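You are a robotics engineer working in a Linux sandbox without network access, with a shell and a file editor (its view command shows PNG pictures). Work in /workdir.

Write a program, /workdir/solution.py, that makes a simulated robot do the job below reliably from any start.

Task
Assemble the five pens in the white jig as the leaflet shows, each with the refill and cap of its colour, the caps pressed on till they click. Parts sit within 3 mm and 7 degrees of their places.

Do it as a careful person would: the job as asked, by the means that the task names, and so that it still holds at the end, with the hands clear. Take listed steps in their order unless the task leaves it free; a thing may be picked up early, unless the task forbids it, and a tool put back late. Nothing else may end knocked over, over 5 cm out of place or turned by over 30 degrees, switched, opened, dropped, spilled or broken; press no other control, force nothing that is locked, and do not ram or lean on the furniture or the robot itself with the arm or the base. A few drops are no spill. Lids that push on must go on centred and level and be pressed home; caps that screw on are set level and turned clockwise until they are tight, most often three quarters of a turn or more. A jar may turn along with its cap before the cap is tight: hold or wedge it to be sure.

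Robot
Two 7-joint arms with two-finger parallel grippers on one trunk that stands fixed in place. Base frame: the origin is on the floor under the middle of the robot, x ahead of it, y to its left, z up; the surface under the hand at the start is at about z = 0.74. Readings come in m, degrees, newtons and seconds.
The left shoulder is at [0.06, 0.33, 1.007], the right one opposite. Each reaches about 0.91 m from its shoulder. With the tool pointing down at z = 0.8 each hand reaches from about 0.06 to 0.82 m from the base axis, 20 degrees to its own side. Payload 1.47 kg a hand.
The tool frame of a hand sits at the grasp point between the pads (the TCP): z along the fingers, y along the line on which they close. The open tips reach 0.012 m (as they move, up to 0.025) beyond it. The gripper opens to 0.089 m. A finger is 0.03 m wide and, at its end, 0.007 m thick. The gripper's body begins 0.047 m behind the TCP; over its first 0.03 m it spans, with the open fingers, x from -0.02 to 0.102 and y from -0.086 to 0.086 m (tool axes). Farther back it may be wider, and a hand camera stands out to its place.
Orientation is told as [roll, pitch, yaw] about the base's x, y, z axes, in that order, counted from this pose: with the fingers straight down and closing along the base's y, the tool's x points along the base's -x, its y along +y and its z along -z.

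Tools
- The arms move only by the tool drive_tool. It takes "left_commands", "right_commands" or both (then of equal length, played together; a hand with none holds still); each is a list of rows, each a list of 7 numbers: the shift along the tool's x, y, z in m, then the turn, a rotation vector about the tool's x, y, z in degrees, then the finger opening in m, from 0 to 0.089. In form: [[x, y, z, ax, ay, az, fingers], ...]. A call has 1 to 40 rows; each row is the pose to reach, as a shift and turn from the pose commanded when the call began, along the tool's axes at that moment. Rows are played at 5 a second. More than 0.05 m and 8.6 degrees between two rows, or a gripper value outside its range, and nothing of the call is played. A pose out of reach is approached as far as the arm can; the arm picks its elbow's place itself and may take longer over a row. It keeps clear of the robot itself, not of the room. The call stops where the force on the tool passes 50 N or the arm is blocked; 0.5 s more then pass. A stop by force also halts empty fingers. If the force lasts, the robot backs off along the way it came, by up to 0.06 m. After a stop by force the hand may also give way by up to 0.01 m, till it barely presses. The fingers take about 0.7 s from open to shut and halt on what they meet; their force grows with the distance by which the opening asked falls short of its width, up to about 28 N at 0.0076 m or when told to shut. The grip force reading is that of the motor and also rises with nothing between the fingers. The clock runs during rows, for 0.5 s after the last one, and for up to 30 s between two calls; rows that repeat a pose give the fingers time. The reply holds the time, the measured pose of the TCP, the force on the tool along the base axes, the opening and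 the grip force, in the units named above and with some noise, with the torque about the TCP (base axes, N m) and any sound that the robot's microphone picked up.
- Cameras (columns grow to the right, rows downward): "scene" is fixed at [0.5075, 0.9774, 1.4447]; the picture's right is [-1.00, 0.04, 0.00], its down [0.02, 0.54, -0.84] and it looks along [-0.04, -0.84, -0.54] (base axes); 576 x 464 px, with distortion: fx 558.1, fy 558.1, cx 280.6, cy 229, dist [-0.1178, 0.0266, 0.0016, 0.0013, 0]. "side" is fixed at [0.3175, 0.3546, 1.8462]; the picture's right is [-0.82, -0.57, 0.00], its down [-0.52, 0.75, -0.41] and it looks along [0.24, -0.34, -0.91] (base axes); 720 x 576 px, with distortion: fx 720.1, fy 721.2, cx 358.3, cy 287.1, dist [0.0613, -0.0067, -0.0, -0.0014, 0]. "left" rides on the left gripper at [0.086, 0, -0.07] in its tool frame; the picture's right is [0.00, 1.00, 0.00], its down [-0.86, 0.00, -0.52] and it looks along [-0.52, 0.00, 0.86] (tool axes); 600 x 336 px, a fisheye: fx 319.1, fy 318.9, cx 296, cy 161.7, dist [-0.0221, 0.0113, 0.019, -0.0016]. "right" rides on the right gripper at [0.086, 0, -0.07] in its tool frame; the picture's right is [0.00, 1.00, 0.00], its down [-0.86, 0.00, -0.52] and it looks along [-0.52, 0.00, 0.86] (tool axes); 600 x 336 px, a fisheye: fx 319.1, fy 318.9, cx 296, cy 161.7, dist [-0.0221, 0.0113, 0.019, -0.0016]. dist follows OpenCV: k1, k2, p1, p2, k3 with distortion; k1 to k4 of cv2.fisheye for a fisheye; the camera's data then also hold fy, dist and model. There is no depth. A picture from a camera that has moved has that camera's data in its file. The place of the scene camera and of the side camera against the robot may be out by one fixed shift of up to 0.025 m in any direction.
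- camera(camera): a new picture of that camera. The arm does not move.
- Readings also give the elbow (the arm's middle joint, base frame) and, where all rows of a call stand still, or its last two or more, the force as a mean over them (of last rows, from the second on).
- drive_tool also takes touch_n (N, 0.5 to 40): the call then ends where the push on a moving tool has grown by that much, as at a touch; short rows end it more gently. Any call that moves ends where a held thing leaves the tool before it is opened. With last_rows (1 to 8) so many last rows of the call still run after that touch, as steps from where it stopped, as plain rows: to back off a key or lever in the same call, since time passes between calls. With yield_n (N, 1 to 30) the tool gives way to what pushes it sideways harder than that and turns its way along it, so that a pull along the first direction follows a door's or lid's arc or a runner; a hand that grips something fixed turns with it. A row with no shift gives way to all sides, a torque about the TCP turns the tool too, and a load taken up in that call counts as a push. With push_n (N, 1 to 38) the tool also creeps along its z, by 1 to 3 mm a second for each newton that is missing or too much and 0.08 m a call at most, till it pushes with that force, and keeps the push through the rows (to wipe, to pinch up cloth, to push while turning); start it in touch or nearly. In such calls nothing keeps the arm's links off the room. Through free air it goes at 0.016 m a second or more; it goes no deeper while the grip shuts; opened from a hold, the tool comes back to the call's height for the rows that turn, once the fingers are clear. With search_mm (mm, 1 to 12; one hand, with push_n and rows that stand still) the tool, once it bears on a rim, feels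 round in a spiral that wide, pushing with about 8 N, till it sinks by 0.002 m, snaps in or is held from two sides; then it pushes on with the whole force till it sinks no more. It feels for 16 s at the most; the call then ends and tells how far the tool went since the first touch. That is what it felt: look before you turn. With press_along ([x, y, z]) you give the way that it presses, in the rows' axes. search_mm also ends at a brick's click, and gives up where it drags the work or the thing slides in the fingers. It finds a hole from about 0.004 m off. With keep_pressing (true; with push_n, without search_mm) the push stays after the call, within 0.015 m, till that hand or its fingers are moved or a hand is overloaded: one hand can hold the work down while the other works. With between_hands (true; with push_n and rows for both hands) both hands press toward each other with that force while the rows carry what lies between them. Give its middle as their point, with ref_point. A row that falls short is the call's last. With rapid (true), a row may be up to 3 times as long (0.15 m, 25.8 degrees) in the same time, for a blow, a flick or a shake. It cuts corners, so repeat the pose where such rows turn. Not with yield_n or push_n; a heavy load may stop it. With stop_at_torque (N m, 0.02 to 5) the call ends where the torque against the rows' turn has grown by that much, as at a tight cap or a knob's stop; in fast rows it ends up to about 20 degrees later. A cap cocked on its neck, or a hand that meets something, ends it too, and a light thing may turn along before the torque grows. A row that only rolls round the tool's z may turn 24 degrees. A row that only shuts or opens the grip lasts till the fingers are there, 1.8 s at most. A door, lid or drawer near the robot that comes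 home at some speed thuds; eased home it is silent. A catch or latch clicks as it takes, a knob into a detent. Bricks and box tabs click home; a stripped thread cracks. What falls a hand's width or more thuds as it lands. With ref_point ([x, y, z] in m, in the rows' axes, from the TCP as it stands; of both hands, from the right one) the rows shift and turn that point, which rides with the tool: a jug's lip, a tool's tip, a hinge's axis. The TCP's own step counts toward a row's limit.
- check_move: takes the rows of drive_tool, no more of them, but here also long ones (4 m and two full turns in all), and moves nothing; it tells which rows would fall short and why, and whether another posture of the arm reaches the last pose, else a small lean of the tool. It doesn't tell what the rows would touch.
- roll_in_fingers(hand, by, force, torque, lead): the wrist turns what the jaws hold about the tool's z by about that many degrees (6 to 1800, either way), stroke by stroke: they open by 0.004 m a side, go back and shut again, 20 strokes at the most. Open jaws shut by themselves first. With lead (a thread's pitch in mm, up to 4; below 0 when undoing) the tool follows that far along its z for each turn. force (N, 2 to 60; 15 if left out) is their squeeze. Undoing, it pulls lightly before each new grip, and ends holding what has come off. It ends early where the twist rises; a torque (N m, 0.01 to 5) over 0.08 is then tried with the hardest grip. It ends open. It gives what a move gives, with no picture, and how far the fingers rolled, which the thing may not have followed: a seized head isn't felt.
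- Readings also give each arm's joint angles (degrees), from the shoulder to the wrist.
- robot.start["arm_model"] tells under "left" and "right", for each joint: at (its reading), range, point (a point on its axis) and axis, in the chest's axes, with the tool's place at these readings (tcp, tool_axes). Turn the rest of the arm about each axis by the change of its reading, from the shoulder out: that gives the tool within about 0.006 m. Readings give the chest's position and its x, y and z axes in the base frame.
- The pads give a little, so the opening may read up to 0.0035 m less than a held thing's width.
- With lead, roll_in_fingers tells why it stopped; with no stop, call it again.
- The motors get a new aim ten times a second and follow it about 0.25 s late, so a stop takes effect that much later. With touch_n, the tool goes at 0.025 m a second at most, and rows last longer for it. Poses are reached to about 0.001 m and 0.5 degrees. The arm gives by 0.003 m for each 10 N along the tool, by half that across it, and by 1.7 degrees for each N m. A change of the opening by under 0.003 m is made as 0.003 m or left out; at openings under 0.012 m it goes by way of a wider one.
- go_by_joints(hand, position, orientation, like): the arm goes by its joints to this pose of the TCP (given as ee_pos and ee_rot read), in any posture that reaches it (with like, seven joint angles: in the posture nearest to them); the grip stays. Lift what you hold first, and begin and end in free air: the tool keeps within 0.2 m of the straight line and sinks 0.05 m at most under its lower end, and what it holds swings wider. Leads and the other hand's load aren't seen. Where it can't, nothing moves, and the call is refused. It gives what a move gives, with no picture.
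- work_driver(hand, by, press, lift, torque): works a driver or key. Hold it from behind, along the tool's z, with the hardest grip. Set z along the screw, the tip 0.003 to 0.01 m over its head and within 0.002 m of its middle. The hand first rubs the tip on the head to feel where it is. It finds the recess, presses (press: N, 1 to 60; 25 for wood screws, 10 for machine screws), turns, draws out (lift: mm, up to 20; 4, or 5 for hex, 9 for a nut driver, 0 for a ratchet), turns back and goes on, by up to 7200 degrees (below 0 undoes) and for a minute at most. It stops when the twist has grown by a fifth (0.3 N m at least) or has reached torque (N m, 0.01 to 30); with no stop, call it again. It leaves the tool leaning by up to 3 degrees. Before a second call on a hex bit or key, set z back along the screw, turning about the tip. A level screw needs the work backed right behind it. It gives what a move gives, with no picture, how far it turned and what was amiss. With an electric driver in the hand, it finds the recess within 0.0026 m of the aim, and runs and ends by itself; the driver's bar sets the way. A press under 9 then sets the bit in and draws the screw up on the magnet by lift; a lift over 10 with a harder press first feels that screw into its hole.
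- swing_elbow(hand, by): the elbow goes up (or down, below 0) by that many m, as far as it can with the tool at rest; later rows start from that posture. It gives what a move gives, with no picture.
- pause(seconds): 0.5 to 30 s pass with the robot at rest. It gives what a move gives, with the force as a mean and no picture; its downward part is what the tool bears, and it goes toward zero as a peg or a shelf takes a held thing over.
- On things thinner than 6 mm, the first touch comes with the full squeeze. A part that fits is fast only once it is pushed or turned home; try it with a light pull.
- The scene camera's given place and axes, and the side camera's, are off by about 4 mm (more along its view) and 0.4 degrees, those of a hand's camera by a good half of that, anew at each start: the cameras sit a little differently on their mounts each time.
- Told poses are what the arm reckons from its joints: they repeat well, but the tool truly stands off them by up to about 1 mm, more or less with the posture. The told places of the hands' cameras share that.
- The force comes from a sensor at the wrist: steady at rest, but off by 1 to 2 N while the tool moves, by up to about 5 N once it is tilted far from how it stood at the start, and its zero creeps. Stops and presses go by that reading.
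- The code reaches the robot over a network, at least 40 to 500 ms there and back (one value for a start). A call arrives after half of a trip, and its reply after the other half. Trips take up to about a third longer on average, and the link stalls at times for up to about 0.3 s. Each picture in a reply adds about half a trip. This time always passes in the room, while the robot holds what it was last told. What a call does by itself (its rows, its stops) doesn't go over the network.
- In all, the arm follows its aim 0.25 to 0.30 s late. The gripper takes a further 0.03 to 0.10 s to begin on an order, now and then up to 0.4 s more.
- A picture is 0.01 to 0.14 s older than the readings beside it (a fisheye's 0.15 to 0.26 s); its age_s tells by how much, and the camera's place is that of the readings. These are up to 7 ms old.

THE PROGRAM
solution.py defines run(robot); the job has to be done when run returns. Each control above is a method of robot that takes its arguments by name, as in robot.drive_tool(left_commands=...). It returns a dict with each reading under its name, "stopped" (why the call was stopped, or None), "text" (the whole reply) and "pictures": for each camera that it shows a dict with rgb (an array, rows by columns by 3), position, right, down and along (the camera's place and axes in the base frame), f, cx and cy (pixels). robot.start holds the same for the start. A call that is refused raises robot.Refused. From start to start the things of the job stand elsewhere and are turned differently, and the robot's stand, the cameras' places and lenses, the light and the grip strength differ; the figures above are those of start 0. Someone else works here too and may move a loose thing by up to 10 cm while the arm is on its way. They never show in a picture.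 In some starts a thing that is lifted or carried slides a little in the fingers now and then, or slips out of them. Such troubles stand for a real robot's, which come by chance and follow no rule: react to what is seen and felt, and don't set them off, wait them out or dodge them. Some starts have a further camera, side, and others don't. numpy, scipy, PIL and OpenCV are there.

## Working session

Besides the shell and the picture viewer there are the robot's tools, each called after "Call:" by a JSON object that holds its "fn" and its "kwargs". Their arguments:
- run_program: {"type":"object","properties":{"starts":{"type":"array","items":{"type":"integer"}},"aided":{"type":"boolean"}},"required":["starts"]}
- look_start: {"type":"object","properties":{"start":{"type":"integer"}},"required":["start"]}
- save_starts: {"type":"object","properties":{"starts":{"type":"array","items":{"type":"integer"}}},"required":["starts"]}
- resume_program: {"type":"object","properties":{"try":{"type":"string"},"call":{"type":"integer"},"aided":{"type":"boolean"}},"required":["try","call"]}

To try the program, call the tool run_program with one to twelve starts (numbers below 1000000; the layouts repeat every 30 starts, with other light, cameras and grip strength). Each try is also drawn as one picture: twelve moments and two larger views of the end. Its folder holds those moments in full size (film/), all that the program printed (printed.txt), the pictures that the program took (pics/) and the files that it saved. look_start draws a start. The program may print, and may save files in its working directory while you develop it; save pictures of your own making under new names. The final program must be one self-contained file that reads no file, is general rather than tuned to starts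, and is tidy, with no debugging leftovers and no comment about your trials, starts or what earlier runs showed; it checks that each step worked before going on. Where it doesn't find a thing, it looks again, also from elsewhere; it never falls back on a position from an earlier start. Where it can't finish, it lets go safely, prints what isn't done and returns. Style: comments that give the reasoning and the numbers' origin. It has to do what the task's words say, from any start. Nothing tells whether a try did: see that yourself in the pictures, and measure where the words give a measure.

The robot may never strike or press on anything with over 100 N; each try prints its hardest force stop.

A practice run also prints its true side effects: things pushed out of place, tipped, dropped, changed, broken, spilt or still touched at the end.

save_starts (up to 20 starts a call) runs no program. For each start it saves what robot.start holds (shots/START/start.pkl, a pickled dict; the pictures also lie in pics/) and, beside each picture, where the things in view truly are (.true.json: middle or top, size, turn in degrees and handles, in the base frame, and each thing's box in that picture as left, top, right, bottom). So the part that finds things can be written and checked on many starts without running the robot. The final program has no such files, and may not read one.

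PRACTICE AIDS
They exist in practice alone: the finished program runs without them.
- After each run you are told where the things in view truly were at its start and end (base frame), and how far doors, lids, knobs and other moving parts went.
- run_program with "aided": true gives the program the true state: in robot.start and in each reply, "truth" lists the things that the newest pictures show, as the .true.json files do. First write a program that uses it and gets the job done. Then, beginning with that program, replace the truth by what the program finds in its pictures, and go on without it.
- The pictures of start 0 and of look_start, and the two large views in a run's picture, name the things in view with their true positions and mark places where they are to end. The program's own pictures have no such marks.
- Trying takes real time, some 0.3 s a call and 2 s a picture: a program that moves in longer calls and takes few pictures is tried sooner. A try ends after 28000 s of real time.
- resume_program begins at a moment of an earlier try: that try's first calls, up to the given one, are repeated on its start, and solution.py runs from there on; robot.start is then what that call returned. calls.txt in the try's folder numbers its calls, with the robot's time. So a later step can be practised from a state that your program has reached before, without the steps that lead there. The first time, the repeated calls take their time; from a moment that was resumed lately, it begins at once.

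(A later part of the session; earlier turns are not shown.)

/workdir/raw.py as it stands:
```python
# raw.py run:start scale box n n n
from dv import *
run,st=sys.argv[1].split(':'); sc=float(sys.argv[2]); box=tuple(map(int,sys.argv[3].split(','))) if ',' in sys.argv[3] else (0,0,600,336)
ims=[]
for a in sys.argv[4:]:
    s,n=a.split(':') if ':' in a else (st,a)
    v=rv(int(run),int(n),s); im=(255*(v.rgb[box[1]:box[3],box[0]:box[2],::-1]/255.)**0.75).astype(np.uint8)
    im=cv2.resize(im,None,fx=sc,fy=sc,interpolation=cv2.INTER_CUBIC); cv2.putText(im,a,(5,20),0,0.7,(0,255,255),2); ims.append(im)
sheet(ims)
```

Call:
{"fn": "run_program", "kwargs": {"starts": [6,7,8,9,10,11,12,13], "aided": true}}

```text
start 6: the program ran to its end; ended at 1938 s after 981 calls; force stops 0; side effects: none; picture: runs/020_start6/film.png
truly, at the start (base frame, m): pen barrel middle [0.604, 0.205, 0.789], turned -96.0 degrees; pen refill middle [0.519, 0.161, 0.795], turned -96.0 degrees; centre ring middle [0.464, -0.257, 0.768], turned -70.0 degrees; pen barrel middle [0.485, 0.218, 0.789], turned -96.0 degrees; pen refill middle [0.639, 0.148, 0.795], turned -96.0 degrees; centre ring middle [0.502, -0.243, 0.768], turned -70.0 degrees; pen barrel middle [0.644, 0.2, 0.789], turned -96.0 degrees; pen refill middle [0.559, 0.157, 0.795], turned -96.0 degrees; centre ring middle [0.54, -0.23, 0.768], turned -70.0 degrees; pen barrel middle [0.525, 0.214, 0.789], turned -96.0 degrees; pen refill middle [0.479, 0.166, 0.795], turned -96.0 degrees; centre ring middle [0.577, -0.216, 0.768], turned -70.0 degrees; pen barrel middle [0.565, 0.209, 0.789], turned -96.0 degrees; pen refill middle [0.599, 0.152, 0.795], turned -96.0 degrees; centre ring middle [0.615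, -0.203, 0.768], turned -70.0 degrees; pen cap middle [0.559, -0.278, 0.784], turned -70.0 degrees
truly, at the end (base frame, m): pen barrel middle [0.538, 0.061, 0.789], turned -105.0 degrees; pen refill middle [0.538, 0.062, 0.813], turned -95.0 degrees; centre ring middle [0.538, 0.063, 0.82], turned -87.0 degrees; pen barrel middle [0.538, 0.02, 0.789], turned -112.0 degrees; pen refill middle [0.539, 0.02, 0.813], turned -122.0 degrees; centre ring middle [0.539, 0.021, 0.82], turned -81.0 degrees; pen barrel middle [0.538, -0.02, 0.789], turned -130.0 degrees; pen refill middle [0.538, -0.02, 0.813], turned -118.0 degrees; centre ring middle [0.538, -0.02, 0.82], turned -80.0 degrees; pen barrel middle [0.538, -0.06, 0.789], turned 105.0 degrees; pen refill middle [0.538, -0.06, 0.813], turned -103.0 degrees; centre ring middle [0.538, -0.06, 0.82], turned -80.0 degrees; pen barrel middle [0.538, -0.1, 0.789], turned -127.0 degrees; pen refill middle [0.537, -0.1, 0.813], turned -40.0 degrees; centre ring middle [0.538, -0.099, 0.82], turned -82.0 degrees; pen cap middle [0.539, 0.064, 0.855], turned -96.0 degrees
Trying again: the barrel of pen 4 has slipped out of the fingers. [v24 t108]
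Trying again: the refill of pen 5 has slipped out of the fingers. [v61 t401]
Trying again: the ring of pen 1 has slipped out of the fingers. [v78 t540]
Trying again: the cap of pen 3 has slipped out of the fingers. [v108 t751]
Trying again: the cap of pen 1 has slipped out of the fingers. [v128 t941]
Trying again: the cap of pen 2 has slipped out of the fingers. [v142 t1039]
Trying again: the cap of pen 2 does not go into its place. [v178 t1280]
Trying again: the cap of pen 2 does not go into its place. [v194 t1417]
Trying again: the cap of pen 2 does not go into its place. [v210 t1556]
Trying again: the cap of pen 2 does not go into its place. [v226 t1692]
Letting go: the cap of pen 2 has slipped out of the fingers. [v226 t1698]
All five pens are assembled. [v262 t1938]

start 7: the program ran to its end; ended at 2299 s after 1025 calls; force stops 0; side effects: none; picture: runs/020_start7/film.png
truly, at the start (base frame, m): pen barrel middle [0.602, 0.085, 0.789], turned -81.0 degrees; pen refill middle [0.531, 0.02, 0.795], turned -81.0 degrees; centre ring middle [0.548, -0.273, 0.768], turned -103.0 degrees; pen barrel middle [0.483, 0.066, 0.789], turned -81.0 degrees; pen refill middle [0.65, 0.039, 0.795], turned -81.0 degrees; centre ring middle [0.587, -0.282, 0.768], turned -103.0 degrees; pen barrel middle [0.641, 0.092, 0.789], turned -81.0 degrees; pen refill middle [0.571, 0.027, 0.795], turned -81.0 degrees; centre ring middle [0.626, -0.291, 0.768], turned -103.0 degrees; pen barrel middle [0.523, 0.073, 0.789], turned -81.0 degrees; pen refill middle [0.492, 0.014, 0.795], turned -81.0 degrees; centre ring middle [0.665, -0.3, 0.768], turned -103.0 degrees; pen barrel middle [0.562, 0.079, 0.789], turned -81.0 degrees; pen refill middle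 [0.611, 0.033, 0.795], turned -81.0 degrees; centre ring middle [0.704, -0.309, 0.768], turned -103.0 degrees; pen cap middle [0.616, -0.342, 0.784], turned -103.0 degrees
truly, at the end (base frame, m): pen barrel middle [0.638, -0.039, 0.789], turned -104.0 degrees; pen refill middle [0.638, -0.038, 0.813], turned -101.0 degrees; centre ring middle [0.638, -0.037, 0.82], turned -105.0 degrees; pen barrel middle [0.638, -0.08, 0.789], turned -96.0 degrees; pen refill middle [0.638, -0.08, 0.813], turned -96.0 degrees; centre ring middle [0.638, -0.08, 0.82], turned -78.0 degrees; pen barrel middle [0.638, -0.12, 0.789], turned -102.0 degrees; pen refill middle [0.638, -0.119, 0.813], turned -87.0 degrees; centre ring middle [0.638, -0.12, 0.82], turned -78.0 degrees; pen barrel middle [0.638, -0.16, 0.789], turned -101.0 degrees; pen refill middle [0.639, -0.16, 0.813], turned -165.0 degrees; centre ring middle [0.638, -0.159, 0.82], turned -78.0 degrees; pen barrel middle [0.57, -0.041, 0.747], turned 171.0 degrees; pen refill middle [0.612, 0.033, 0.795], turned -81.0 degrees; centre ring middle [0.704, -0.309, 0.768], turned -103.0 degrees; pen cap middle [0.64, -0.036, 0.855], turned -98.0 degrees
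Trying again: the barrel of pen 5 has slipped out of the fingers. [v28 t136]
Trying again: no hand can get at the barrel of pen 5. [v36 t184]
Trying again: no hand can get at the barrel of pen 5. [v44 t233]
Trying again: no hand can get at the barrel of pen 5. [v52 t282]
Trying again: no hand can get at the barrel of pen 5. [v60 t331]
Trying again: no hand can get at the barrel of pen 5. [v68 t380]
Trying again: no hand can get at the barrel of pen 5. [v76 t429]
Trying again: no hand can get at the barrel of pen 5. [v84 t478]
Trying again: the refill of pen 4 has slipped out of the fingers. [v94 t556]
Trying again: the cap of pen 2 has slipped out of the fingers. [v143 t924]
Trying again: the cap of pen 2 does not go into its place. [v168 t1104]
Trying again: the cap of pen 4 has slipped out of the fingers. [v181 t1249]
Trying again: the fingers met something above the cap of pen 4. [v234 t1636]
Searched everywhere for the cap of pen 4. [v318 t2240]
Not done: the barrel of pen 5 is not in its place; the cap of pen 4 is not in its place. [v330 t2299]

start 8: the program ran to its end; ended at 2064 s after 960 calls; force stops 0; side effects: none; picture: runs/020_start8/film.png
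truly, at the start (base frame, m): pen barrel middle [0.564, 0.152, 0.789], turned -103.0 degrees; pen refill middle [0.474, 0.118, 0.795], turned -103.0 degrees; centre ring middle [0.474, -0.245, 0.768], turned -121.0 degrees; pen barrel middle [0.447, 0.179, 0.789], turned -103.0 degrees; pen refill middle [0.591, 0.092, 0.795], turned -103.0 degrees; centre ring middle [0.509, -0.265, 0.768], turned -121.0 degrees; pen barrel middle [0.603, 0.143, 0.789], turned -103.0 degrees; pen refill middle [0.513, 0.109, 0.795], turned -103.0 degrees; centre ring middle [0.543, -0.286, 0.768], turned -121.0 degrees; pen barrel middle [0.486, 0.17, 0.789], turned -103.0 degrees; pen refill middle [0.435, 0.127, 0.795], turned -103.0 degrees; centre ring middle [0.577, -0.307, 0.768], turned -121.0 degrees; pen barrel middle [0.525, 0.161, 0.789], turned -103.0 degrees; pen refill middle [0.553, 0.1, 0.795], turned -103.0 degrees; centre ring middle [0.611, -0.327, 0.768], turned -121.0 degrees; pen cap middle [0.517, -0.331, 0.784], turned -121.0 degrees
truly, at the end (base frame, m): pen barrel middle [0.538, 0.01, 0.789], turned -118.0 degrees; pen refill middle [0.537, 0.009, 0.813], turned -110.0 degrees; centre ring middle [0.537, 0.009, 0.82], turned -101.0 degrees; pen barrel middle [0.538, -0.03, 0.789], turned -128.0 degrees; pen refill middle [0.538, -0.031, 0.813], turned -128.0 degrees; centre ring middle [0.538, -0.031, 0.82], turned -50.0 degrees; pen barrel middle [0.538, -0.07, 0.789], turned -125.0 degrees; pen refill middle [0.538, -0.07, 0.813], turned -101.0 degrees; centre ring middle [0.472, -0.184, 0.744], turned -73.0 degrees; pen barrel middle [0.485, -0.164, 0.747], turned 15.0 degrees; pen refill middle [0.435, 0.128, 0.795], turned -103.0 degrees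; centre ring middle [0.539, -0.07, 0.82], turned -81.0 degrees; pen barrel middle [0.538, -0.15, 0.789], turned -142.0 degrees; pen refill middle [0.538, -0.15, 0.813], turned -112.0 degrees; centre ring middle [0.538, -0.15, 0.82], turned -115.0 degrees; pen cap middle [0.537, 0.007, 0.856], turned -99.0 degrees
Trying again: the barrel of pen 4 has slipped out of the fingers. [v24 t123]
Trying again: no hand can get at the barrel of pen 4. [v32 t180]
Trying again: no hand can get at the barrel of pen 4. [v40 t230]
Trying again: no hand can get at the barrel of pen 4. [v48 t288]
Trying again: no hand can get at the barrel of pen 4. [v56 t347]
Trying again: no hand can get at the barrel of pen 4. [v64 t406]
Trying again: no hand can get at the barrel of pen 4. [v72 t469]
Trying again: no hand can get at the barrel of pen 4. [v80 t532]
Trying again: the refill of pen 5 has slipped out of the fingers. [v102 t706]
Trying again: the ring of pen 3 has slipped out of the fingers. [v128 t932]
solution.py:1395: RuntimeWarning: Mean of empty slice.
  if view.lookup(view.likeness(part.tint), part.face(view, self.things())).mean() < 0.25:
  ret = ret.dtype.type(ret / rcount)
Trying again: the fingers met something above the ring of pen 3. [v137 t993]
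Trying again: the cap of pen 1 did not click. [v166 t1271]
Trying again: the cap of pen 1 did not click. [v175 t1343]
Trying again: the cap of pen 1 did not click. [v184 t1413]
Trying again: the cap of pen 1 did not click. [v193 t1482]
Trying again: the cap of pen 1 did not click. [v202 t1557]
Trying again: the cap of pen 1 did not click. [v211 t1627]
Trying again: the cap of pen 1 did not click. [v220 t1697]
Trying again: the cap of pen 1 did not click. [v229 t1768]
Trying again: the cap of pen 2 has slipped out of the fingers. [v231 t1789]
Not done: the barrel of pen 4 is not in its place; the cap of pen 1 is not in its place. [v271 t2064]

start 9: the program ran to its end; ended at 1707 s after 743 calls; force stops 0; side effects: none; picture: runs/020_start9/film.png
truly, at the start (base frame, m): pen barrel middle [0.574, 0.276, 0.789], turned -90.0 degrees; pen refill middle [0.495, 0.223, 0.795], turned -90.0 degrees; centre ring middle [0.506, -0.209, 0.768], turned -93.0 degrees; pen barrel middle [0.454, 0.276, 0.789], turned -90.0 degrees; pen refill middle [0.615, 0.223, 0.795], turned -90.0 degrees; centre ring middle [0.546, -0.211, 0.768], turned -93.0 degrees; pen barrel middle [0.614, 0.276, 0.789], turned -90.0 degrees; pen refill middle [0.535, 0.223, 0.795], turned -90.0 degrees; centre ring middle [0.586, -0.213, 0.768], turned -93.0 degrees; pen barrel middle [0.494, 0.276, 0.789], turned -90.0 degrees; pen refill middle [0.455, 0.222, 0.795], turned -90.0 degrees; centre ring middle [0.626, -0.215, 0.768], turned -93.0 degrees; pen barrel middle [0.534, 0.276, 0.789], turned -90.0 degrees; pen refill middle [0.576, 0.223, 0.795], turned -90.0 degrees; centre ring middle [0.666, -0.217, 0.768], turned -93.0 degrees; pen cap middle [0.584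, -0.265, 0.784], turned -93.0 degrees
truly, at the end (base frame, m): pen barrel middle [0.538, 0.11, 0.789], turned -103.0 degrees; pen refill middle [0.537, 0.11, 0.813], turned -102.0 degrees; centre ring middle [0.479, 0.086, 0.744], turned -95.0 degrees; pen barrel middle [0.539, 0.07, 0.789], turned -104.0 degrees; pen refill middle [0.538, 0.07, 0.813], turned -103.0 degrees; centre ring middle [0.539, 0.071, 0.82], turned -72.0 degrees; pen barrel middle [0.551, 0.184, 0.747], turned -102.0 degrees; pen refill middle [0.533, 0.223, 0.795], turned -90.0 degrees; centre ring middle [0.586, -0.213, 0.768], turned -93.0 degrees; pen barrel middle [0.538, -0.01, 0.789], turned -115.0 degrees; pen refill middle [0.537, -0.01, 0.813], turned -98.0 degrees; centre ring middle [0.537, -0.01, 0.82], turned -44.0 degrees; pen barrel middle [0.538, -0.05, 0.789], turned -112.0 degrees; pen refill middle [0.537, -0.05, 0.813], turned -81.0 degrees; centre ring middle [0.537, -0.05, 0.82], turned 121.0 degrees; pen cap middle [0.584, -0.265, 0.784], turned -93.0 degrees
Trying again: the barrel of pen 3 has slipped out of the fingers. [v36 t213]
Trying again: no hand can get at the barrel of pen 3. [v44 t263]
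Trying again: no hand can get at the barrel of pen 3. [v52 t311]
Trying again: no hand can get at the barrel of pen 3. [v60 t361]
Trying again: no hand can get at the barrel of pen 3. [v68 t409]
Trying again: no hand can get at the barrel of pen 3. [v76 t457]
Trying again: no hand can get at the barrel of pen 3. [v84 t505]
Trying again: no hand can get at the barrel of pen 3. [v92 t553]
Trying again: the refill of pen 5 has slipped out of the fingers. [v102 t630]
Trying again: the refill of pen 5 has slipped out of the fingers. [v111 t713]
Trying again: the ring of pen 1 has slipped out of the fingers. [v137 t953]
Trying again: the fingers missed the ring of pen 1. [v147 t1028]
Trying again: the ring of pen 1 is not where it was. [v156 t1089]
Trying again: the fingers met something above the ring of pen 1. [v165 t1160]
Trying again: the ring of pen 1 is not where it was. [v174 t1221]
Trying again: the ring of pen 1 is not where it was. [v183 t1279]
Trying again: the ring of pen 1 is not where it was. [v192 t1339]
Trying again: the fingers missed the ring of pen 1. [v202 t1415]
Not done: the barrel of pen 3 is not in its place; the ring of pen 1 is not in its place. [v238 t1707]

start 10: the program ran to its end; ended at 1688 s after 648 calls; force stops 0; side effects: none; picture: runs/020_start10/film.png
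truly, at the start (base frame, m): pen barrel middle [0.582, 0.257, 0.789], turned -124.0 degrees; pen refill middle [0.487, 0.257, 0.795], turned -124.0 degrees; centre ring middle [0.377, -0.238, 0.768], turned -54.0 degrees; pen barrel middle [0.482, 0.323, 0.789], turned -124.0 degrees; pen refill middle [0.587, 0.19, 0.795], turned -124.0 degrees; centre ring middle [0.409, -0.214, 0.768], turned -54.0 degrees; pen barrel middle [0.616, 0.235, 0.789], turned -124.0 degrees; pen refill middle [0.52, 0.235, 0.795], turned -124.0 degrees; centre ring middle [0.442, -0.191, 0.768], turned -54.0 degrees; pen barrel middle [0.516, 0.301, 0.789], turned -124.0 degrees; pen refill middle [0.453, 0.279, 0.795], turned -124.0 degrees; centre ring middle [0.474, -0.167, 0.768], turned -54.0 degrees; pen barrel middle [0.549, 0.279, 0.789], turned -124.0 degrees; pen refill middle [0.554, 0.212, 0.795], turned -124.0 degrees; centre ring middle [0.507, -0.144, 0.768], turned -54.0 degrees; pen cap middle [0.474, -0.232, 0.784], turned -54.0 degrees
truly, at the end (base frame, m): pen barrel middle [0.511, 0.16, 0.747], turned -63.0 degrees; pen refill middle [0.487, 0.258, 0.795], turned -125.0 degrees; centre ring middle [0.377, -0.238, 0.768], turned -54.0 degrees; pen barrel middle [0.538, 0.07, 0.789], turned -103.0 degrees; pen refill middle [0.538, 0.07, 0.813], turned -133.0 degrees; centre ring middle [0.484, 0.069, 0.744], turned -112.0 degrees; pen barrel middle [0.538, 0.03, 0.789], turned -122.0 degrees; pen refill middle [0.536, 0.03, 0.813], turned -150.0 degrees; centre ring middle [0.537, 0.03, 0.82], turned -74.0 degrees; pen barrel middle [0.538, -0.01, 0.789], turned -114.0 degrees; pen refill middle [0.539, -0.01, 0.813], turned -158.0 degrees; centre ring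 middle [0.538, -0.009, 0.82], turned -79.0 degrees; pen barrel middle [0.538, -0.05, 0.789], turned -112.0 degrees; pen refill middle [0.538, -0.05, 0.813], turned 178.0 degrees; centre ring middle [0.538, -0.049, 0.82], turned -78.0 degrees; pen cap middle [0.473, -0.232, 0.784], turned -54.0 degrees
Trying again: the barrel of pen 1 has slipped out of the fingers. [v32 t205]
Trying again: no hand can get at the barrel of pen 1. [v40 t255]
Trying again: no hand can get at the barrel of pen 1. [v48 t322]
Trying again: no hand can get at the barrel of pen 1. [v56 t380]
Trying again: no hand can get at the barrel of pen 1. [v64 t438]
Trying again: no hand can get at the barrel of pen 1. [v72 t505]
Trying again: no hand can get at the barrel of pen 1. [v80 t571]
Trying again: no hand can get at the barrel of pen 1. [v88 t639]
Trying again: the ring of pen 2 has slipped out of the fingers. [v110 t828]
Trying again: no hand can get at the ring of pen 2. [v118 t878]
Trying again: no hand can get at the ring of pen 2. [v126 t940]
Trying again: no hand can get at the ring of pen 2. [v134 t1001]
Trying again: no hand can get at the ring of pen 2. [v142 t1061]
Trying again: no hand can get at the ring of pen 2. [v150 t1122]
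Trying again: no hand can get at the ring of pen 2. [v158 t1183]
Trying again: no hand can get at the ring of pen 2. [v166 t1244]
Trying again: the cap of pen 4 has slipped out of the fingers. [v188 t1508]
Not done: the barrel of pen 1 is not in its place; the ring of pen 2 is not in its place. [v212 t1688]

start 11: the program ran to its end; ended at 2213 s after 956 calls; force stops 0; side effects: none; picture: runs/020_start11/film.png
truly, at the start (base frame, m): pen barrel middle [0.617, 0.345, 0.789], turned -94.0 degrees; pen refill middle [0.534, 0.297, 0.795], turned -94.0 degrees; centre ring middle [0.419, -0.099, 0.768], turned -100.0 degrees; pen barrel middle [0.497, 0.353, 0.789], turned -94.0 degrees; pen refill middle [0.654, 0.289, 0.795], turned -94.0 degrees; centre ring middle [0.458, -0.107, 0.768], turned -100.0 degrees; pen barrel middle [0.657, 0.342, 0.789], turned -94.0 degrees; pen refill middle [0.574, 0.295, 0.795], turned -94.0 degrees; centre ring middle [0.498, -0.114, 0.768], turned -100.0 degrees; pen barrel middle [0.537, 0.35, 0.789], turned -94.0 degrees; pen refill middle [0.494, 0.3, 0.795], turned -94.0 degrees; centre ring middle [0.537, -0.121, 0.768], turned -100.0 degrees; pen barrel middle [0.577, 0.348, 0.789], turned -94.0 degrees; pen refill middle [0.615, 0.292, 0.795], turned -94.0 degrees; centre ring middle [0.576, -0.128, 0.768], turned -100.0 degrees; pen cap middle [0.49, -0.165, 0.784], turned -100.0 degrees
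truly, at the end (base frame, m): pen barrel middle [0.538, 0.16, 0.789], turned 6.0 degrees; pen refill middle [0.539, 0.16, 0.813], turned -114.0 degrees; centre ring middle [0.539, 0.161, 0.82], turned -20.0 degrees; pen barrel middle [0.538, 0.121, 0.789], turned -122.0 degrees; pen refill middle [0.538, 0.12, 0.813], turned -85.0 degrees; centre ring middle [0.538, 0.121, 0.82], turned 39.0 degrees; pen barrel middle [0.538, 0.08, 0.789], turned -101.0 degrees; pen refill middle [0.538, 0.08, 0.813], turned -122.0 degrees; centre ring middle [0.538, 0.08, 0.82], turned -50.0 degrees; pen barrel middle [0.538, 0.04, 0.789], turned -109.0 degrees; pen refill middle [0.376, 0.081, 0.743], turned 90.0 degrees; centre ring middle [0.537, -0.121, 0.768], turned -100.0 degrees; pen barrel middle [0.538, 0.0, 0.789], turned -117.0 degrees; pen refill middle [0.539, 0.001, 0.813], turned -131.0 degrees; centre ring middle [0.538, 0.0, 0.82], turned -162.0 degrees; pen cap middle [0.54, 0.16, 0.856], turned -85.0 degrees
Trying again: the barrel of pen 2 has slipped out of the fingers. [v22 t100]
Trying again: the barrel of pen 2 has slipped out of the fingers. [v31 t175]
Trying again: the barrel of pen 1 has slipped out of the fingers. [v61 t449]
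Trying again: the fingers met something above the barrel of pen 1. [v70 t519]
Trying again: the refill of pen 4 has slipped out of the fingers. [v96 t761]
Trying again: the fingers met something above the refill of pen 4. [v105 t822]
Trying again: the fingers met something above the refill of pen 4. [v114 t898]
Trying again: the fingers met something above the refill of pen 4. [v123 t967]
Trying again: the fingers met something above the refill of pen 4. [v132 t1037]
Trying again: the fingers met something above the refill of pen 4. [v141 t1111]
Trying again: the fingers met something above the refill of pen 4. [v150 t1186]
Trying again: the ring of pen 2 has slipped out of the fingers. [v181 t1452]
Trying again: the cap of pen 3 has slipped out of the fingers. [v203 t1624]
Trying again: no hand can get at the cap of pen 3. [v211 t1669]
Trying again: no hand can get at the cap of pen 3. [v219 t1716]
Trying again: no hand can get at the cap of pen 3. [v227 t1763]
Trying again: no hand can get at the cap of pen 3. [v235 t1810]
Trying again: no hand can get at the cap of pen 3. [v243 t1857]
Trying again: no hand can get at the cap of pen 3. [v251 t1904]
Trying again: no hand can get at the cap of pen 3. [v259 t1950]
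Not done: the refill of pen 4 is not in its place; the cap of pen 3 is not in its place. [v284 t2213]

start 12: the program ran to its end; ended at 2341 s after 923 calls; force stops 0; side effects: none; picture: runs/020_start12/film.png
truly, at the start (base frame, m): pen barrel middle [0.637, 0.116, 0.789], turned -112.0 degrees; pen refill middle [0.543, 0.098, 0.795], turned -112.0 degrees; centre ring middle [0.41, -0.261, 0.768], turned -123.0 degrees; pen barrel middle [0.526, 0.162, 0.789], turned -112.0 degrees; pen refill middle [0.654, 0.052, 0.795], turned -112.0 degrees; centre ring middle [0.444, -0.282, 0.768], turned -123.0 degrees; pen barrel middle [0.674, 0.101, 0.789], turned -112.0 degrees; pen refill middle [0.58, 0.082, 0.795], turned -112.0 degrees; centre ring middle [0.477, -0.304, 0.768], turned -123.0 degrees; pen barrel middle [0.563, 0.147, 0.789], turned -112.0 degrees; pen refill middle [0.506, 0.113, 0.795], turned -112.0 degrees; centre ring middle [0.511, -0.325, 0.768], turned -123.0 degrees; pen barrel middle [0.6, 0.132, 0.789], turned -112.0 degrees; pen refill middle [0.618, 0.067, 0.795], turned -112.0 degrees; centre ring middle [0.545, -0.347, 0.768], turned -123.0 degrees; pen cap middle [0.45, -0.348, 0.784], turned -123.0 degrees
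truly, at the end (base frame, m): pen barrel middle [0.538, -0.04, 0.789], turned 111.0 degrees; pen refill middle [0.537, -0.041, 0.813], turned -129.0 degrees; centre ring middle [0.537, -0.041, 0.82], turned -97.0 degrees; pen barrel middle [0.538, -0.08, 0.789], turned -125.0 degrees; pen refill middle [0.539, -0.08, 0.813], turned -95.0 degrees; centre ring middle [0.539, -0.079, 0.82], turned -77.0 degrees; pen barrel middle [0.538, -0.12, 0.789], turned -85.0 degrees; pen refill middle [0.538, -0.121, 0.813], turned -138.0 degrees; centre ring middle [0.464, -0.282, 0.758], turned -98.0 degrees; pen barrel middle [0.538, -0.16, 0.789], turned -128.0 degrees; pen refill middle [0.539, -0.16, 0.813], turned -136.0 degrees; centre ring middle [0.538, -0.16, 0.82], turned -77.0 degrees; pen barrel middle [0.538, -0.2, 0.789], turned -137.0 degrees; pen refill middle [0.538, -0.2, 0.813], turned -140.0 degrees; centre ring middle [0.538, -0.12, 0.82], turned -103.0 degrees; pen cap middle [0.538, -0.041, 0.855], turned -91.0 degrees
Trying again: the barrel of pen 1 has slipped out of the fingers. [v32 t209]
Trying again: no hand can get at the refill of pen 2. [v72 t571]
Trying again: the left hand did not reach [0.64  0.05  0.886]: None. [v80 t632]
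Trying again: the left hand did not reach [0.641 0.05  0.886]: None. [v88 t692]
Trying again: the refill of pen 2 has slipped out of the fingers. [v98 t756]
Trying again: the left hand did not reach [ 0.535 -0.076  0.958]: None. [v108 t843]
Trying again: the ring of pen 3 has slipped out of the fingers. [v129 t1068]
Trying again: the fingers met something above the ring of pen 3. [v138 t1137]
Trying again: the fingers missed the ring of pen 3. [v148 t1215]
Trying again: the fingers met something above the ring of pen 3. [v157 t1288]
Trying again: the fingers missed the ring of pen 3. [v167 t1367]
Trying again: the ring of pen 5 is not where it was. [v184 t1507]
Trying again: the fingers met something above the ring of pen 5. [v193 t1586]
Trying again: the fingers met something above the ring of pen 5. [v202 t1658]
Trying again: the fingers met something above the ring of pen 5. [v211 t1730]
Trying again: the fingers met something above the ring of pen 5. [v220 t1803]
Trying again: the fingers met something above the ring of pen 5. [v229 t1875]
Trying again: the fingers met something above the ring of pen 5. [v238 t1947]
Trying again: the fingers met something above the ring of pen 5. [v247 t2017]
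Trying again: the cap of pen 3 has slipped out of the fingers. [v249 t2040]
Not done: the ring of pen 5 is not in its place. [v289 t2341]

start 13: the program ran to its end; ended at 2043 s after 820 calls; force stops 0; side effects: none; picture: runs/020_start13/film.png
truly, at the start (base frame, m): pen barrel middle [0.758, 0.251, 0.789], turned -91.0 degrees; pen refill middle [0.677, 0.2, 0.795], turned -91.0 degrees; centre ring middle [0.567, -0.182, 0.768], turned -71.0 degrees; pen barrel middle [0.638, 0.254, 0.789], turned -91.0 degrees; pen refill middle [0.797, 0.197, 0.795], turned -91.0 degrees; centre ring middle [0.605, -0.169, 0.768], turned -71.0 degrees; pen barrel middle [0.798, 0.25, 0.789], turned -91.0 degrees; pen refill middle [0.717, 0.199, 0.795], turned -91.0 degrees; centre ring middle [0.643, -0.156, 0.768], turned -71.0 degrees; pen barrel middle [0.678, 0.253, 0.789], turned -91.0 degrees; pen refill middle [0.637, 0.201, 0.795], turned -91.0 degrees; centre ring middle [0.681, -0.142, 0.768], turned -71.0 degrees; pen barrel middle [0.718, 0.252, 0.789], turned -91.0 degrees; pen refill middle [0.758, 0.198, 0.795], turned -91.0 degrees; centre ring middle [0.719, -0.129, 0.768], turned -71.0 degrees; pen cap middle [0.661, -0.204, 0.784], turned -71.0 degrees
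truly, at the end (base frame, m): pen barrel middle [0.638, 0.11, 0.789], turned -81.0 degrees; pen refill middle [0.797, 0.067, 0.743], turned -105.0 degrees; centre ring middle [0.567, -0.182, 0.768], turned -71.0 degrees; pen barrel middle [0.638, 0.07, 0.789], turned -103.0 degrees; pen refill middle [0.798, 0.197, 0.795], turned -91.0 degrees; centre ring middle [0.605, -0.169, 0.768], turned -71.0 degrees; pen barrel middle [0.798, 0.25, 0.789], turned -91.0 degrees; pen refill middle [0.717, 0.199, 0.795], turned -91.0 degrees; centre ring middle [0.643, -0.156, 0.768], turned -71.0 degrees; pen barrel middle [0.638, -0.01, 0.789], turned -113.0 degrees; pen refill middle [0.385, -0.192, 0.743], turned -140.0 degrees; centre ring middle [0.681, -0.142, 0.768], turned -71.0 degrees; pen barrel middle [0.638, -0.05, 0.789], turned 17.0 degrees; pen refill middle [0.758, 0.198, 0.795], turned -91.0 degrees; centre ring middle [0.719, -0.129, 0.768], turned -71.0 degrees; pen cap middle [0.661, -0.204, 0.784], turned -71.0 degrees
n get at the barrel of pen 3. [v92 t553]
Trying again: no hand can get at the barrel of pen 3. [v100 t605]
Trying again: the refill of pen 4 has slipped out of the fingers. [v102 t630]
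Trying again: no hand can get at the refill of pen 4. [v122 t753]
Trying again: no hand can get at the refill of pen 4. [v130 t805]
Trying again: no hand can get at the refill of pen 4. [v162 t1036]
Trying again: no hand can get at the refill of pen 4. [v170 t1100]
Trying again: no hand can get at the refill of pen 4. [v178 t1159]
Trying again: no hand can get at the refill of pen 4. [v186 t1216]
Trying again: no hand can get at the refill of pen 4. [v194 t1267]
Trying again: the refill of pen 1 has slipped out of the fingers. [v196 t1291]
Trying again: no hand can get at the refill of pen 1. [v204 t1322]
Trying again: no hand can get at the refill of pen 1. [v212 t1358]
Trying again: no hand can get at the refill of pen 1. [v220 t1393]
Trying again: no hand can get at the refill of pen 1. [v228 t1429]
Trying again: no hand can get at the refill of pen 1. [v236 t1464]
Trying again: no hand can get at the refill of pen 1. [v244 t1500]
Trying again: no hand can get at the refill of pen 1. [v252 t1534]
Trying again: no hand can get at the refill of pen 5. [v252 t1534]
Trying again: no hand can get at the refill of pen 5. [v260 t1571]
Trying again: no hand can get at the refill of pen 5. [v268 t1606]
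Trying again: no hand can get at the refill of pen 5. [v276 t1641]
Trying again: no hand can get at the refill of pen 5. [v284 t1678]
Trying again: no hand can get at the refill of pen 5. [v292 t1713]
Trying again: no hand can get at the refill of pen 5. [v300 t1749]
Trying again: no hand can get at the refill of pen 5. [v308 t1785]
Trying again: no hand can get at the refill of pen 2. [v308 t1785]
Trying again: no hand can get at the refill of pen 2. [v316 t1821]
Trying again: no hand can get at the refill of pen 2. [v324 t1856]
Trying again: no hand can get at the refill of pen 2. [v332 t1892]
Trying again: no hand can get at the refill of pen 2. [v340 t1928]
Trying again: no hand can get at the refill of pen 2. [v348 t1964]
Trying again: no hand can get at the refill of pen 2. [v356 t1998]
Trying again: no hand can get at the refill of pen 2. [v364 t2034]
Not done: the barrel of pen 3 is not in its place; the refill of pen 4 is not in its place; the refill of pen 1 is not in its place; the refill of pen 5 is not in its place; the refill of pen 2 is not in its place. [v364 t2043]
```

```bash
cd /workdir && sed -i 's/^def print(\*a,\*\*k): .*/def print(*a,**k): _log("PRINT",*a); (a[0].startswith(("Trying","Letting")) or _print(*a,"[v%d]"%_N[0]))/' src/z_dev.py && for s in 6 7 8 9 10 11 12 13; do echo == $s; grep -E "^ *[0-9.]+ (seek|plan the|TROUBLE|put_down)" runs/020_start$s/log.txt | awk '/TROUBLE/{t=1} t' | grep -E "seek" | sed 's/ -> True the [a-z]* of pen .//' | cut -c1-150 | awk '{k=$3 $4 $6 $7; if (c[k]++<2) print}'; done
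```

```text
== 6
 171.4 seek the barrel of pen 4[loose mid [0.4719 0.0841 0.747 ] ax [-0.94 -0.34  0.  ]]true-est [ 0.1 -1.1  0. ] tilt 90 yaw -71.0 (25.3s)
 448.2 seek the refill of pen 5[loose mid [ 0.45   -0.1254  0.7436] ax [-0.15 -0.99 -0.  ]]true-est [ 0.  -0.6 -0.6] tilt 90 yaw 171.0 (10.4s)
 588.2 seek the ring of pen 1[loose mid [0.4604 0.0744 0.744 ] ax [-0.  0.  1.]]true-est [-0.4 -0.4  0. ] tilt 180 yaw -85.0 (7.7s)
 791.6 seek the cap of pen 3[loose mid [ 0.4231 -0.0662  0.747 ] ax [-0.9   0.44 -0.  ]] (11.7s)
 982.1 seek the cap of pen 1[stored mid [ 0.5574 -0.2792  0.7849] ax [-0. -0.  1.]]true-est [ 1.6  0.2 -0.9] tilt 0 yaw -79.0 (10.9s)
1201.8 seek the cap of pen 2[loose mid [0.2496 0.0422 0.747 ] ax [ 0.99 -0.17  0.  ]] (48.6s)
1341.9 seek the cap of pen 2[loose mid [ 0.378  -0.0214  0.747 ] ax [-1.   -0.03  0.  ]] (8.6s)
== 7
 184.1 seek the barrel of pen 5[loose mid [ 0.5707 -0.0416  0.747 ] ax [-0.15 -0.99  0.  ]]true-est [-0.7  0.6  0. ] tilt 90 yaw 171.0 (11.4s)
 232.9 seek the barrel of pen 5[loose mid [ 0.5706 -0.0416  0.747 ] ax [-0.15 -0.99 -0.  ]]true-est [-0.6  0.6 -0. ] tilt 90 yaw 171.0 (11.6s)
 609.1 seek the refill of pen 4[loose mid [ 0.4894 -0.0564  0.7428] ax [-0.23 -0.97 -0.  ]]true-est [-0.4  1.4  0.2] tilt 90 yaw 167.0 (22.4s)
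 954.6 seek the cap of pen 2[loose mid [ 0.7093 -0.2606  0.747 ] ax [-0.99  0.11 -0.  ]] (9.4s)
1024.0 seek the cap of pen 2[loose mid [ 0.4781 -0.1214  0.747 ] ax [-1.   -0.02 -0.  ]] (8.2s)
1611.2 seek the cap of pen 4[loose mid [ 0.6452 -0.3328  0.761 ] ax [-0.96  0.29 -0.  ]] (125.3s)
2239.8 seek the cap of pen 4 -> False the cap of pen 4[lost mid [ 0.6443 -0.333   0.761 ] ax [-0.96  0.29 -0.  ]] (197.5s)
== 8
 179.6 seek the barrel of pen 4[loose mid [ 0.4919 -0.162   0.747 ] ax [ 0.26 -0.97 -0.  ]]true-est [-0.9 -0.  -0. ] tilt 90 yaw 15.0 (16.4s)
 229.8 seek the barrel of pen 4[loose mid [ 0.4919 -0.1622  0.747 ] ax [ 0.26 -0.97  0.  ]]true-est [-0.9  0.2  0. ] tilt 90 yaw 15.0 (15.6s)
 770.0 seek the refill of pen 5[stored mid [0.5512 0.1036 0.7943] ax [-0.05  0.09  0.99]]true-est [-1.2  0.4  0.7] tilt 6 yaw -87.0 (20.9s)
 975.7 seek the ring of pen 3[loose mid [ 0.4727 -0.1846  0.744 ] ax [0. 0. 1.]]true-est [-0.7  0.6  0. ] tilt 0 yaw -73.0 (6.0s)
1042.5 seek the ring of pen 3[loose mid [ 0.5785 -0.3061  0.769 ] ax [-0.03  0.01  1.  ]]true-est [-1.5 -0.9 -1. ] tilt 0 yaw -121.0 (8.8s)
1308.2 seek the cap of pen 1[loose mid [0.5369 0.008  0.8555] ax [-0.02 -0.02  1.  ]]true-est [1.1 0.  0.5] tilt 2 yaw -94.0 (15.1s)
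1380.1 seek the cap of pen 1[loose mid [0.5363 0.0075 0.8556] ax [-0.02 -0.04  1.  ]]true-est [ 0.7 -0.5  0.4] tilt 2 yaw -95.0 (12.5s)
1935.0 seek the cap of pen 2[loose mid [ 0.3106 -0.0745  0.747 ] ax [ 0.87 -0.49 -0.  ]] (28.1s)
== 9
 262.6 seek the barrel of pen 3[loose mid [0.5508 0.1871 0.747 ] ax [-0.98  0.2   0.  ]]true-est [ 0.2 -1.1  0. ] tilt 90 yaw -102.0 (16.1s)
 310.6 seek the barrel of pen 3[loose mid [0.5507 0.187  0.747 ] ax [-0.98  0.21 -0.  ]]true-est [ 0.3 -1.  -0. ] tilt 90 yaw -102.0 (11.0s)
 681.3 seek the refill of pen 5[loose mid [ 0.473  -0.1229  0.7441] ax [ 0.23 -0.97 -0.  ]]true-est [ 0.  -0.1 -1.1] tilt 90 yaw -167.0 (12.8s)
 759.3 seek the refill of pen 5[loose mid [ 0.5568 -0.3015  0.754 ] ax [-0.07  0.96  0.27]]true-est [-0.8 -0.5 -1. ] tilt 75 yaw -1.0 (12.1s)
1001.2 seek the ring of pen 1[loose mid [0.4735 0.0777 0.744 ] ax [-0.  0.  1.]]true-est [ 0.5 -0.7  0. ] tilt 180 yaw -93.0 (7.8s)
1079.0 seek the ring of pen 1[loose mid [0.516  0.1887 0.7485] ax [ 0.19  0.98 -0.  ]] (5.7s)
== 10
 255.1 seek the barrel of pen 1[loose mid [0.511  0.1599 0.747 ] ax [-0.89 -0.46 -0.  ]]true-est [-0.   0.1 -0. ] tilt 90 yaw -63.0 (21.8s)
 322.5 seek the barrel of pen 1[loose mid [0.5111 0.1598 0.747 ] ax [-0.89 -0.46  0.  ]]true-est [-0.1  0.2  0. ] tilt 90 yaw -63.0 (11.8s)
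 878.4 seek the ring of pen 2[loose mid [0.4838 0.0689 0.744 ] ax [0. 0. 1.]]true-est [0.2 0.1 0. ] tilt 180 yaw -112.0 (7.0s)
 940.0 seek the ring of pen 2[loose mid [0.4848 0.0694 0.744 ] ax [-0. -0.  1.]]true-est [-0.8 -0.4  0. ] tilt 180 yaw -112.0 (5.5s)
1563.3 seek the cap of pen 4[loose mid [ 0.5236 -0.1724  0.7845] ax [ 0. -0.  1.]] (23.3s)
== 11
 135.7 seek the barrel of pen 2[loose mid [0.6355 0.119  0.7822] ax [-0.48  0.01 -0.88]]true-est [-0.5 -1.  -3.2] tilt 149 yaw -79.0 (19.8s)
 235.0 seek the barrel of pen 2[loose mid [ 0.4537 -0.0522  0.747 ] ax [-0.95 -0.31  0.  ]]true-est [-0.7 -0.8  0. ] tilt 90 yaw 108.0 (8.7s)
 492.2 seek the barrel of pen 1[loose mid [0.5466 0.292  0.7852] ax [-0.83 -0.56  0.  ]]true-est [-0.6 -1.  -0.2] tilt 90 yaw -56.0 (22.2s)
 568.3 seek the barrel of pen 1[loose mid [0.5468 0.2921 0.7854] ax [-0.83 -0.56  0.  ]]true-est [-0.8 -1.1 -0.4] tilt 90 yaw -56.0 (21.3s)
 805.2 seek the refill of pen 4[loose mid [ 0.4574 -0.0257  0.7435] ax [-0.03 -1.   -0.  ]]true-est [-0.4 -0.3 -0.5] tilt 90 yaw 178.0 (8.7s)
 874.5 seek the refill of pen 4[loose mid [ 0.4574 -0.0259  0.7434] ax [-0.03 -1.   -0.01]]true-est [-0.4 -0.1 -0.4] tilt 90 yaw 178.0 (18.0s)
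1499.3 seek the ring of pen 2[loose mid [0.4623 0.0904 0.744 ] ax [ 0. -0.  1.]]true-est [-0.3 -0.4  0. ] tilt 180 yaw 94.0 (5.4s)
1669.1 seek the cap of pen 3[loose mid [0.4796 0.0633 0.747 ] ax [-0.03 -1.    0.  ]] (8.4s)
1716.1 seek the cap of pen 3[loose mid [0.4795 0.0634 0.747 ] ax [-0.03 -1.   -0.  ]] (8.3s)
== 12
 260.0 seek the barrel of pen 1[loose mid [ 0.4516 -0.0277  0.747 ] ax [0.99 0.15 0.  ]]true-est [0.4 0.7 0. ] tilt 90 yaw -82.0 (10.3s)
 354.7 seek the barrel of pen 1[loose mid [ 0.3336 -0.0444  0.747 ] ax [-1.    0.06  0.  ]]true-est [0.4 0.4 0. ] tilt 90 yaw -94.0 (9.3s)
 614.3 seek the refill of pen 2[stored mid [0.6507 0.0504 0.7932] ax [-0.03 -0.01  1.  ]]true-est [0.3 0.6 1.8] tilt 2 yaw -111.0 (10.4s)
 673.7 seek the refill of pen 2[stored mid [0.6507 0.0502 0.7931] ax [-0.03 -0.01  1.  ]]true-est [0.3 0.8 1.9] tilt 2 yaw -111.0 (10.4s)
 912.3 seek the refill of pen 2[loose mid [ 0.3752 -0.0818  0.7428] ax [-1. -0. -0.]]true-est [-0.2  0.8  0.2] tilt 90 yaw 90.0 (8.6s)
1116.6 seek the ring of pen 3[loose mid [ 0.471  -0.2817  0.758 ] ax [0. 0. 1.]]true-est [0.  0.7 0. ] tilt 0 yaw -99.0 (5.0s)
1188.0 seek the ring of pen 3[loose mid [ 0.471  -0.2817  0.758 ] ax [ 0. -0.  1.]]true-est [-0.   0.7  0. ] tilt 0 yaw -99.0 (7.0s)
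1564.9 seek the ring of pen 5[loose mid [ 0.4688 -0.2846  0.758 ] ax [ 0. -0.  1.]]true-est [0.2 0.6 0. ] tilt 0 yaw -99.0 (11.6s)
1637.4 seek the ring of pen 5[loose mid [ 0.468  -0.2843  0.758 ] ax [-0. -0.  1.]]true-est [-0.   0.3  0. ] tilt 0 yaw -99.0 (7.0s)
2085.2 seek the cap of pen 3[loose mid [ 0.4125 -0.2751  0.7845] ax [ 0. -0.  1.]] (9.4s)
== 13
 188.3 seek the barrel of pen 5[loose mid [ 0.547  -0.1138  0.747 ] ax [-0.15 -0.99  0.  ]]true-est [ 1.  -1.2  0. ] tilt 90 yaw -9.0 (10.8s)
 308.2 seek the barrel of pen 3[stored mid [0.7971 0.252  0.7895] ax [-0. -0.  1.]]true-est [ 0.9 -2.  -0.5] tilt 0 yaw -91.0 (22.2s)
 356.8 seek the barrel of pen 3[stored mid [0.7973 0.2518 0.7891] ax [-0.01  0.    1.  ]]true-est [ 0.7 -1.8 -0.1] tilt 0 yaw -91.0 (22.2s)
 752.9 seek the refill of pen 4[loose mid [0.6645 0.0465 0.7427] ax [-0.  1.  0.]] (51.0s)
 805.2 seek the refill of pen 4[loose mid [0.6645 0.0373 0.7427] ax [-0.  1.  0.]] (26.1s)
1322.3 seek the refill of pen 1[loose mid [0.7967 0.068  0.7427] ax [-0.97  0.25  0.  ]]true-est [ 0.3 -1.   0.3] tilt 90 yaw -105.0 (9.7s)
1357.6 seek the refill of pen 1[loose mid [0.7967 0.0681 0.7428] ax [-0.97  0.25 -0.  ]]true-est [ 0.3 -1.1  0.2] tilt 90 yaw -105.0 (10.1s)
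1570.6 seek the refill of pen 5[stored mid [0.7569 0.1996 0.794 ] ax [ 0.03 -0.03  1.  ]]true-est [ 1.1 -1.6  1. ] tilt 2 yaw -91.0 (9.7s)
1606.0 seek the refill of pen 5[stored mid [0.7566 0.1998 0.7942] ax [ 0.03 -0.03  1.  ]]true-est [ 1.4 -1.8  0.8] tilt 2 yaw -91.0 (10.0s)
1820.8 seek the refill of pen 2[stored mid [0.7967 0.199  0.7942] ax [ 0.02 -0.03  1.  ]]true-est [ 1.3 -2.   0.8] tilt 2 yaw -91.0 (10.0s)
1856.1 seek the refill of pen 2[stored mid [0.7968 0.1989 0.7941] ax [ 0.02 -0.03  1.  ]]true-est [ 1.2 -1.9  0.9] tilt 2 yaw -91.0 (10.1s)
```

```bash
cd /workdir && python3 raw.py 20:7 1 - 7:33 7:34 7:35 8:29 8:30 8:31 9:41 9:42 9:43 10:37 10:38 10:39 10:115 10:116 10:117 11:208 11:209 11:210
```

```text
(no output)
```

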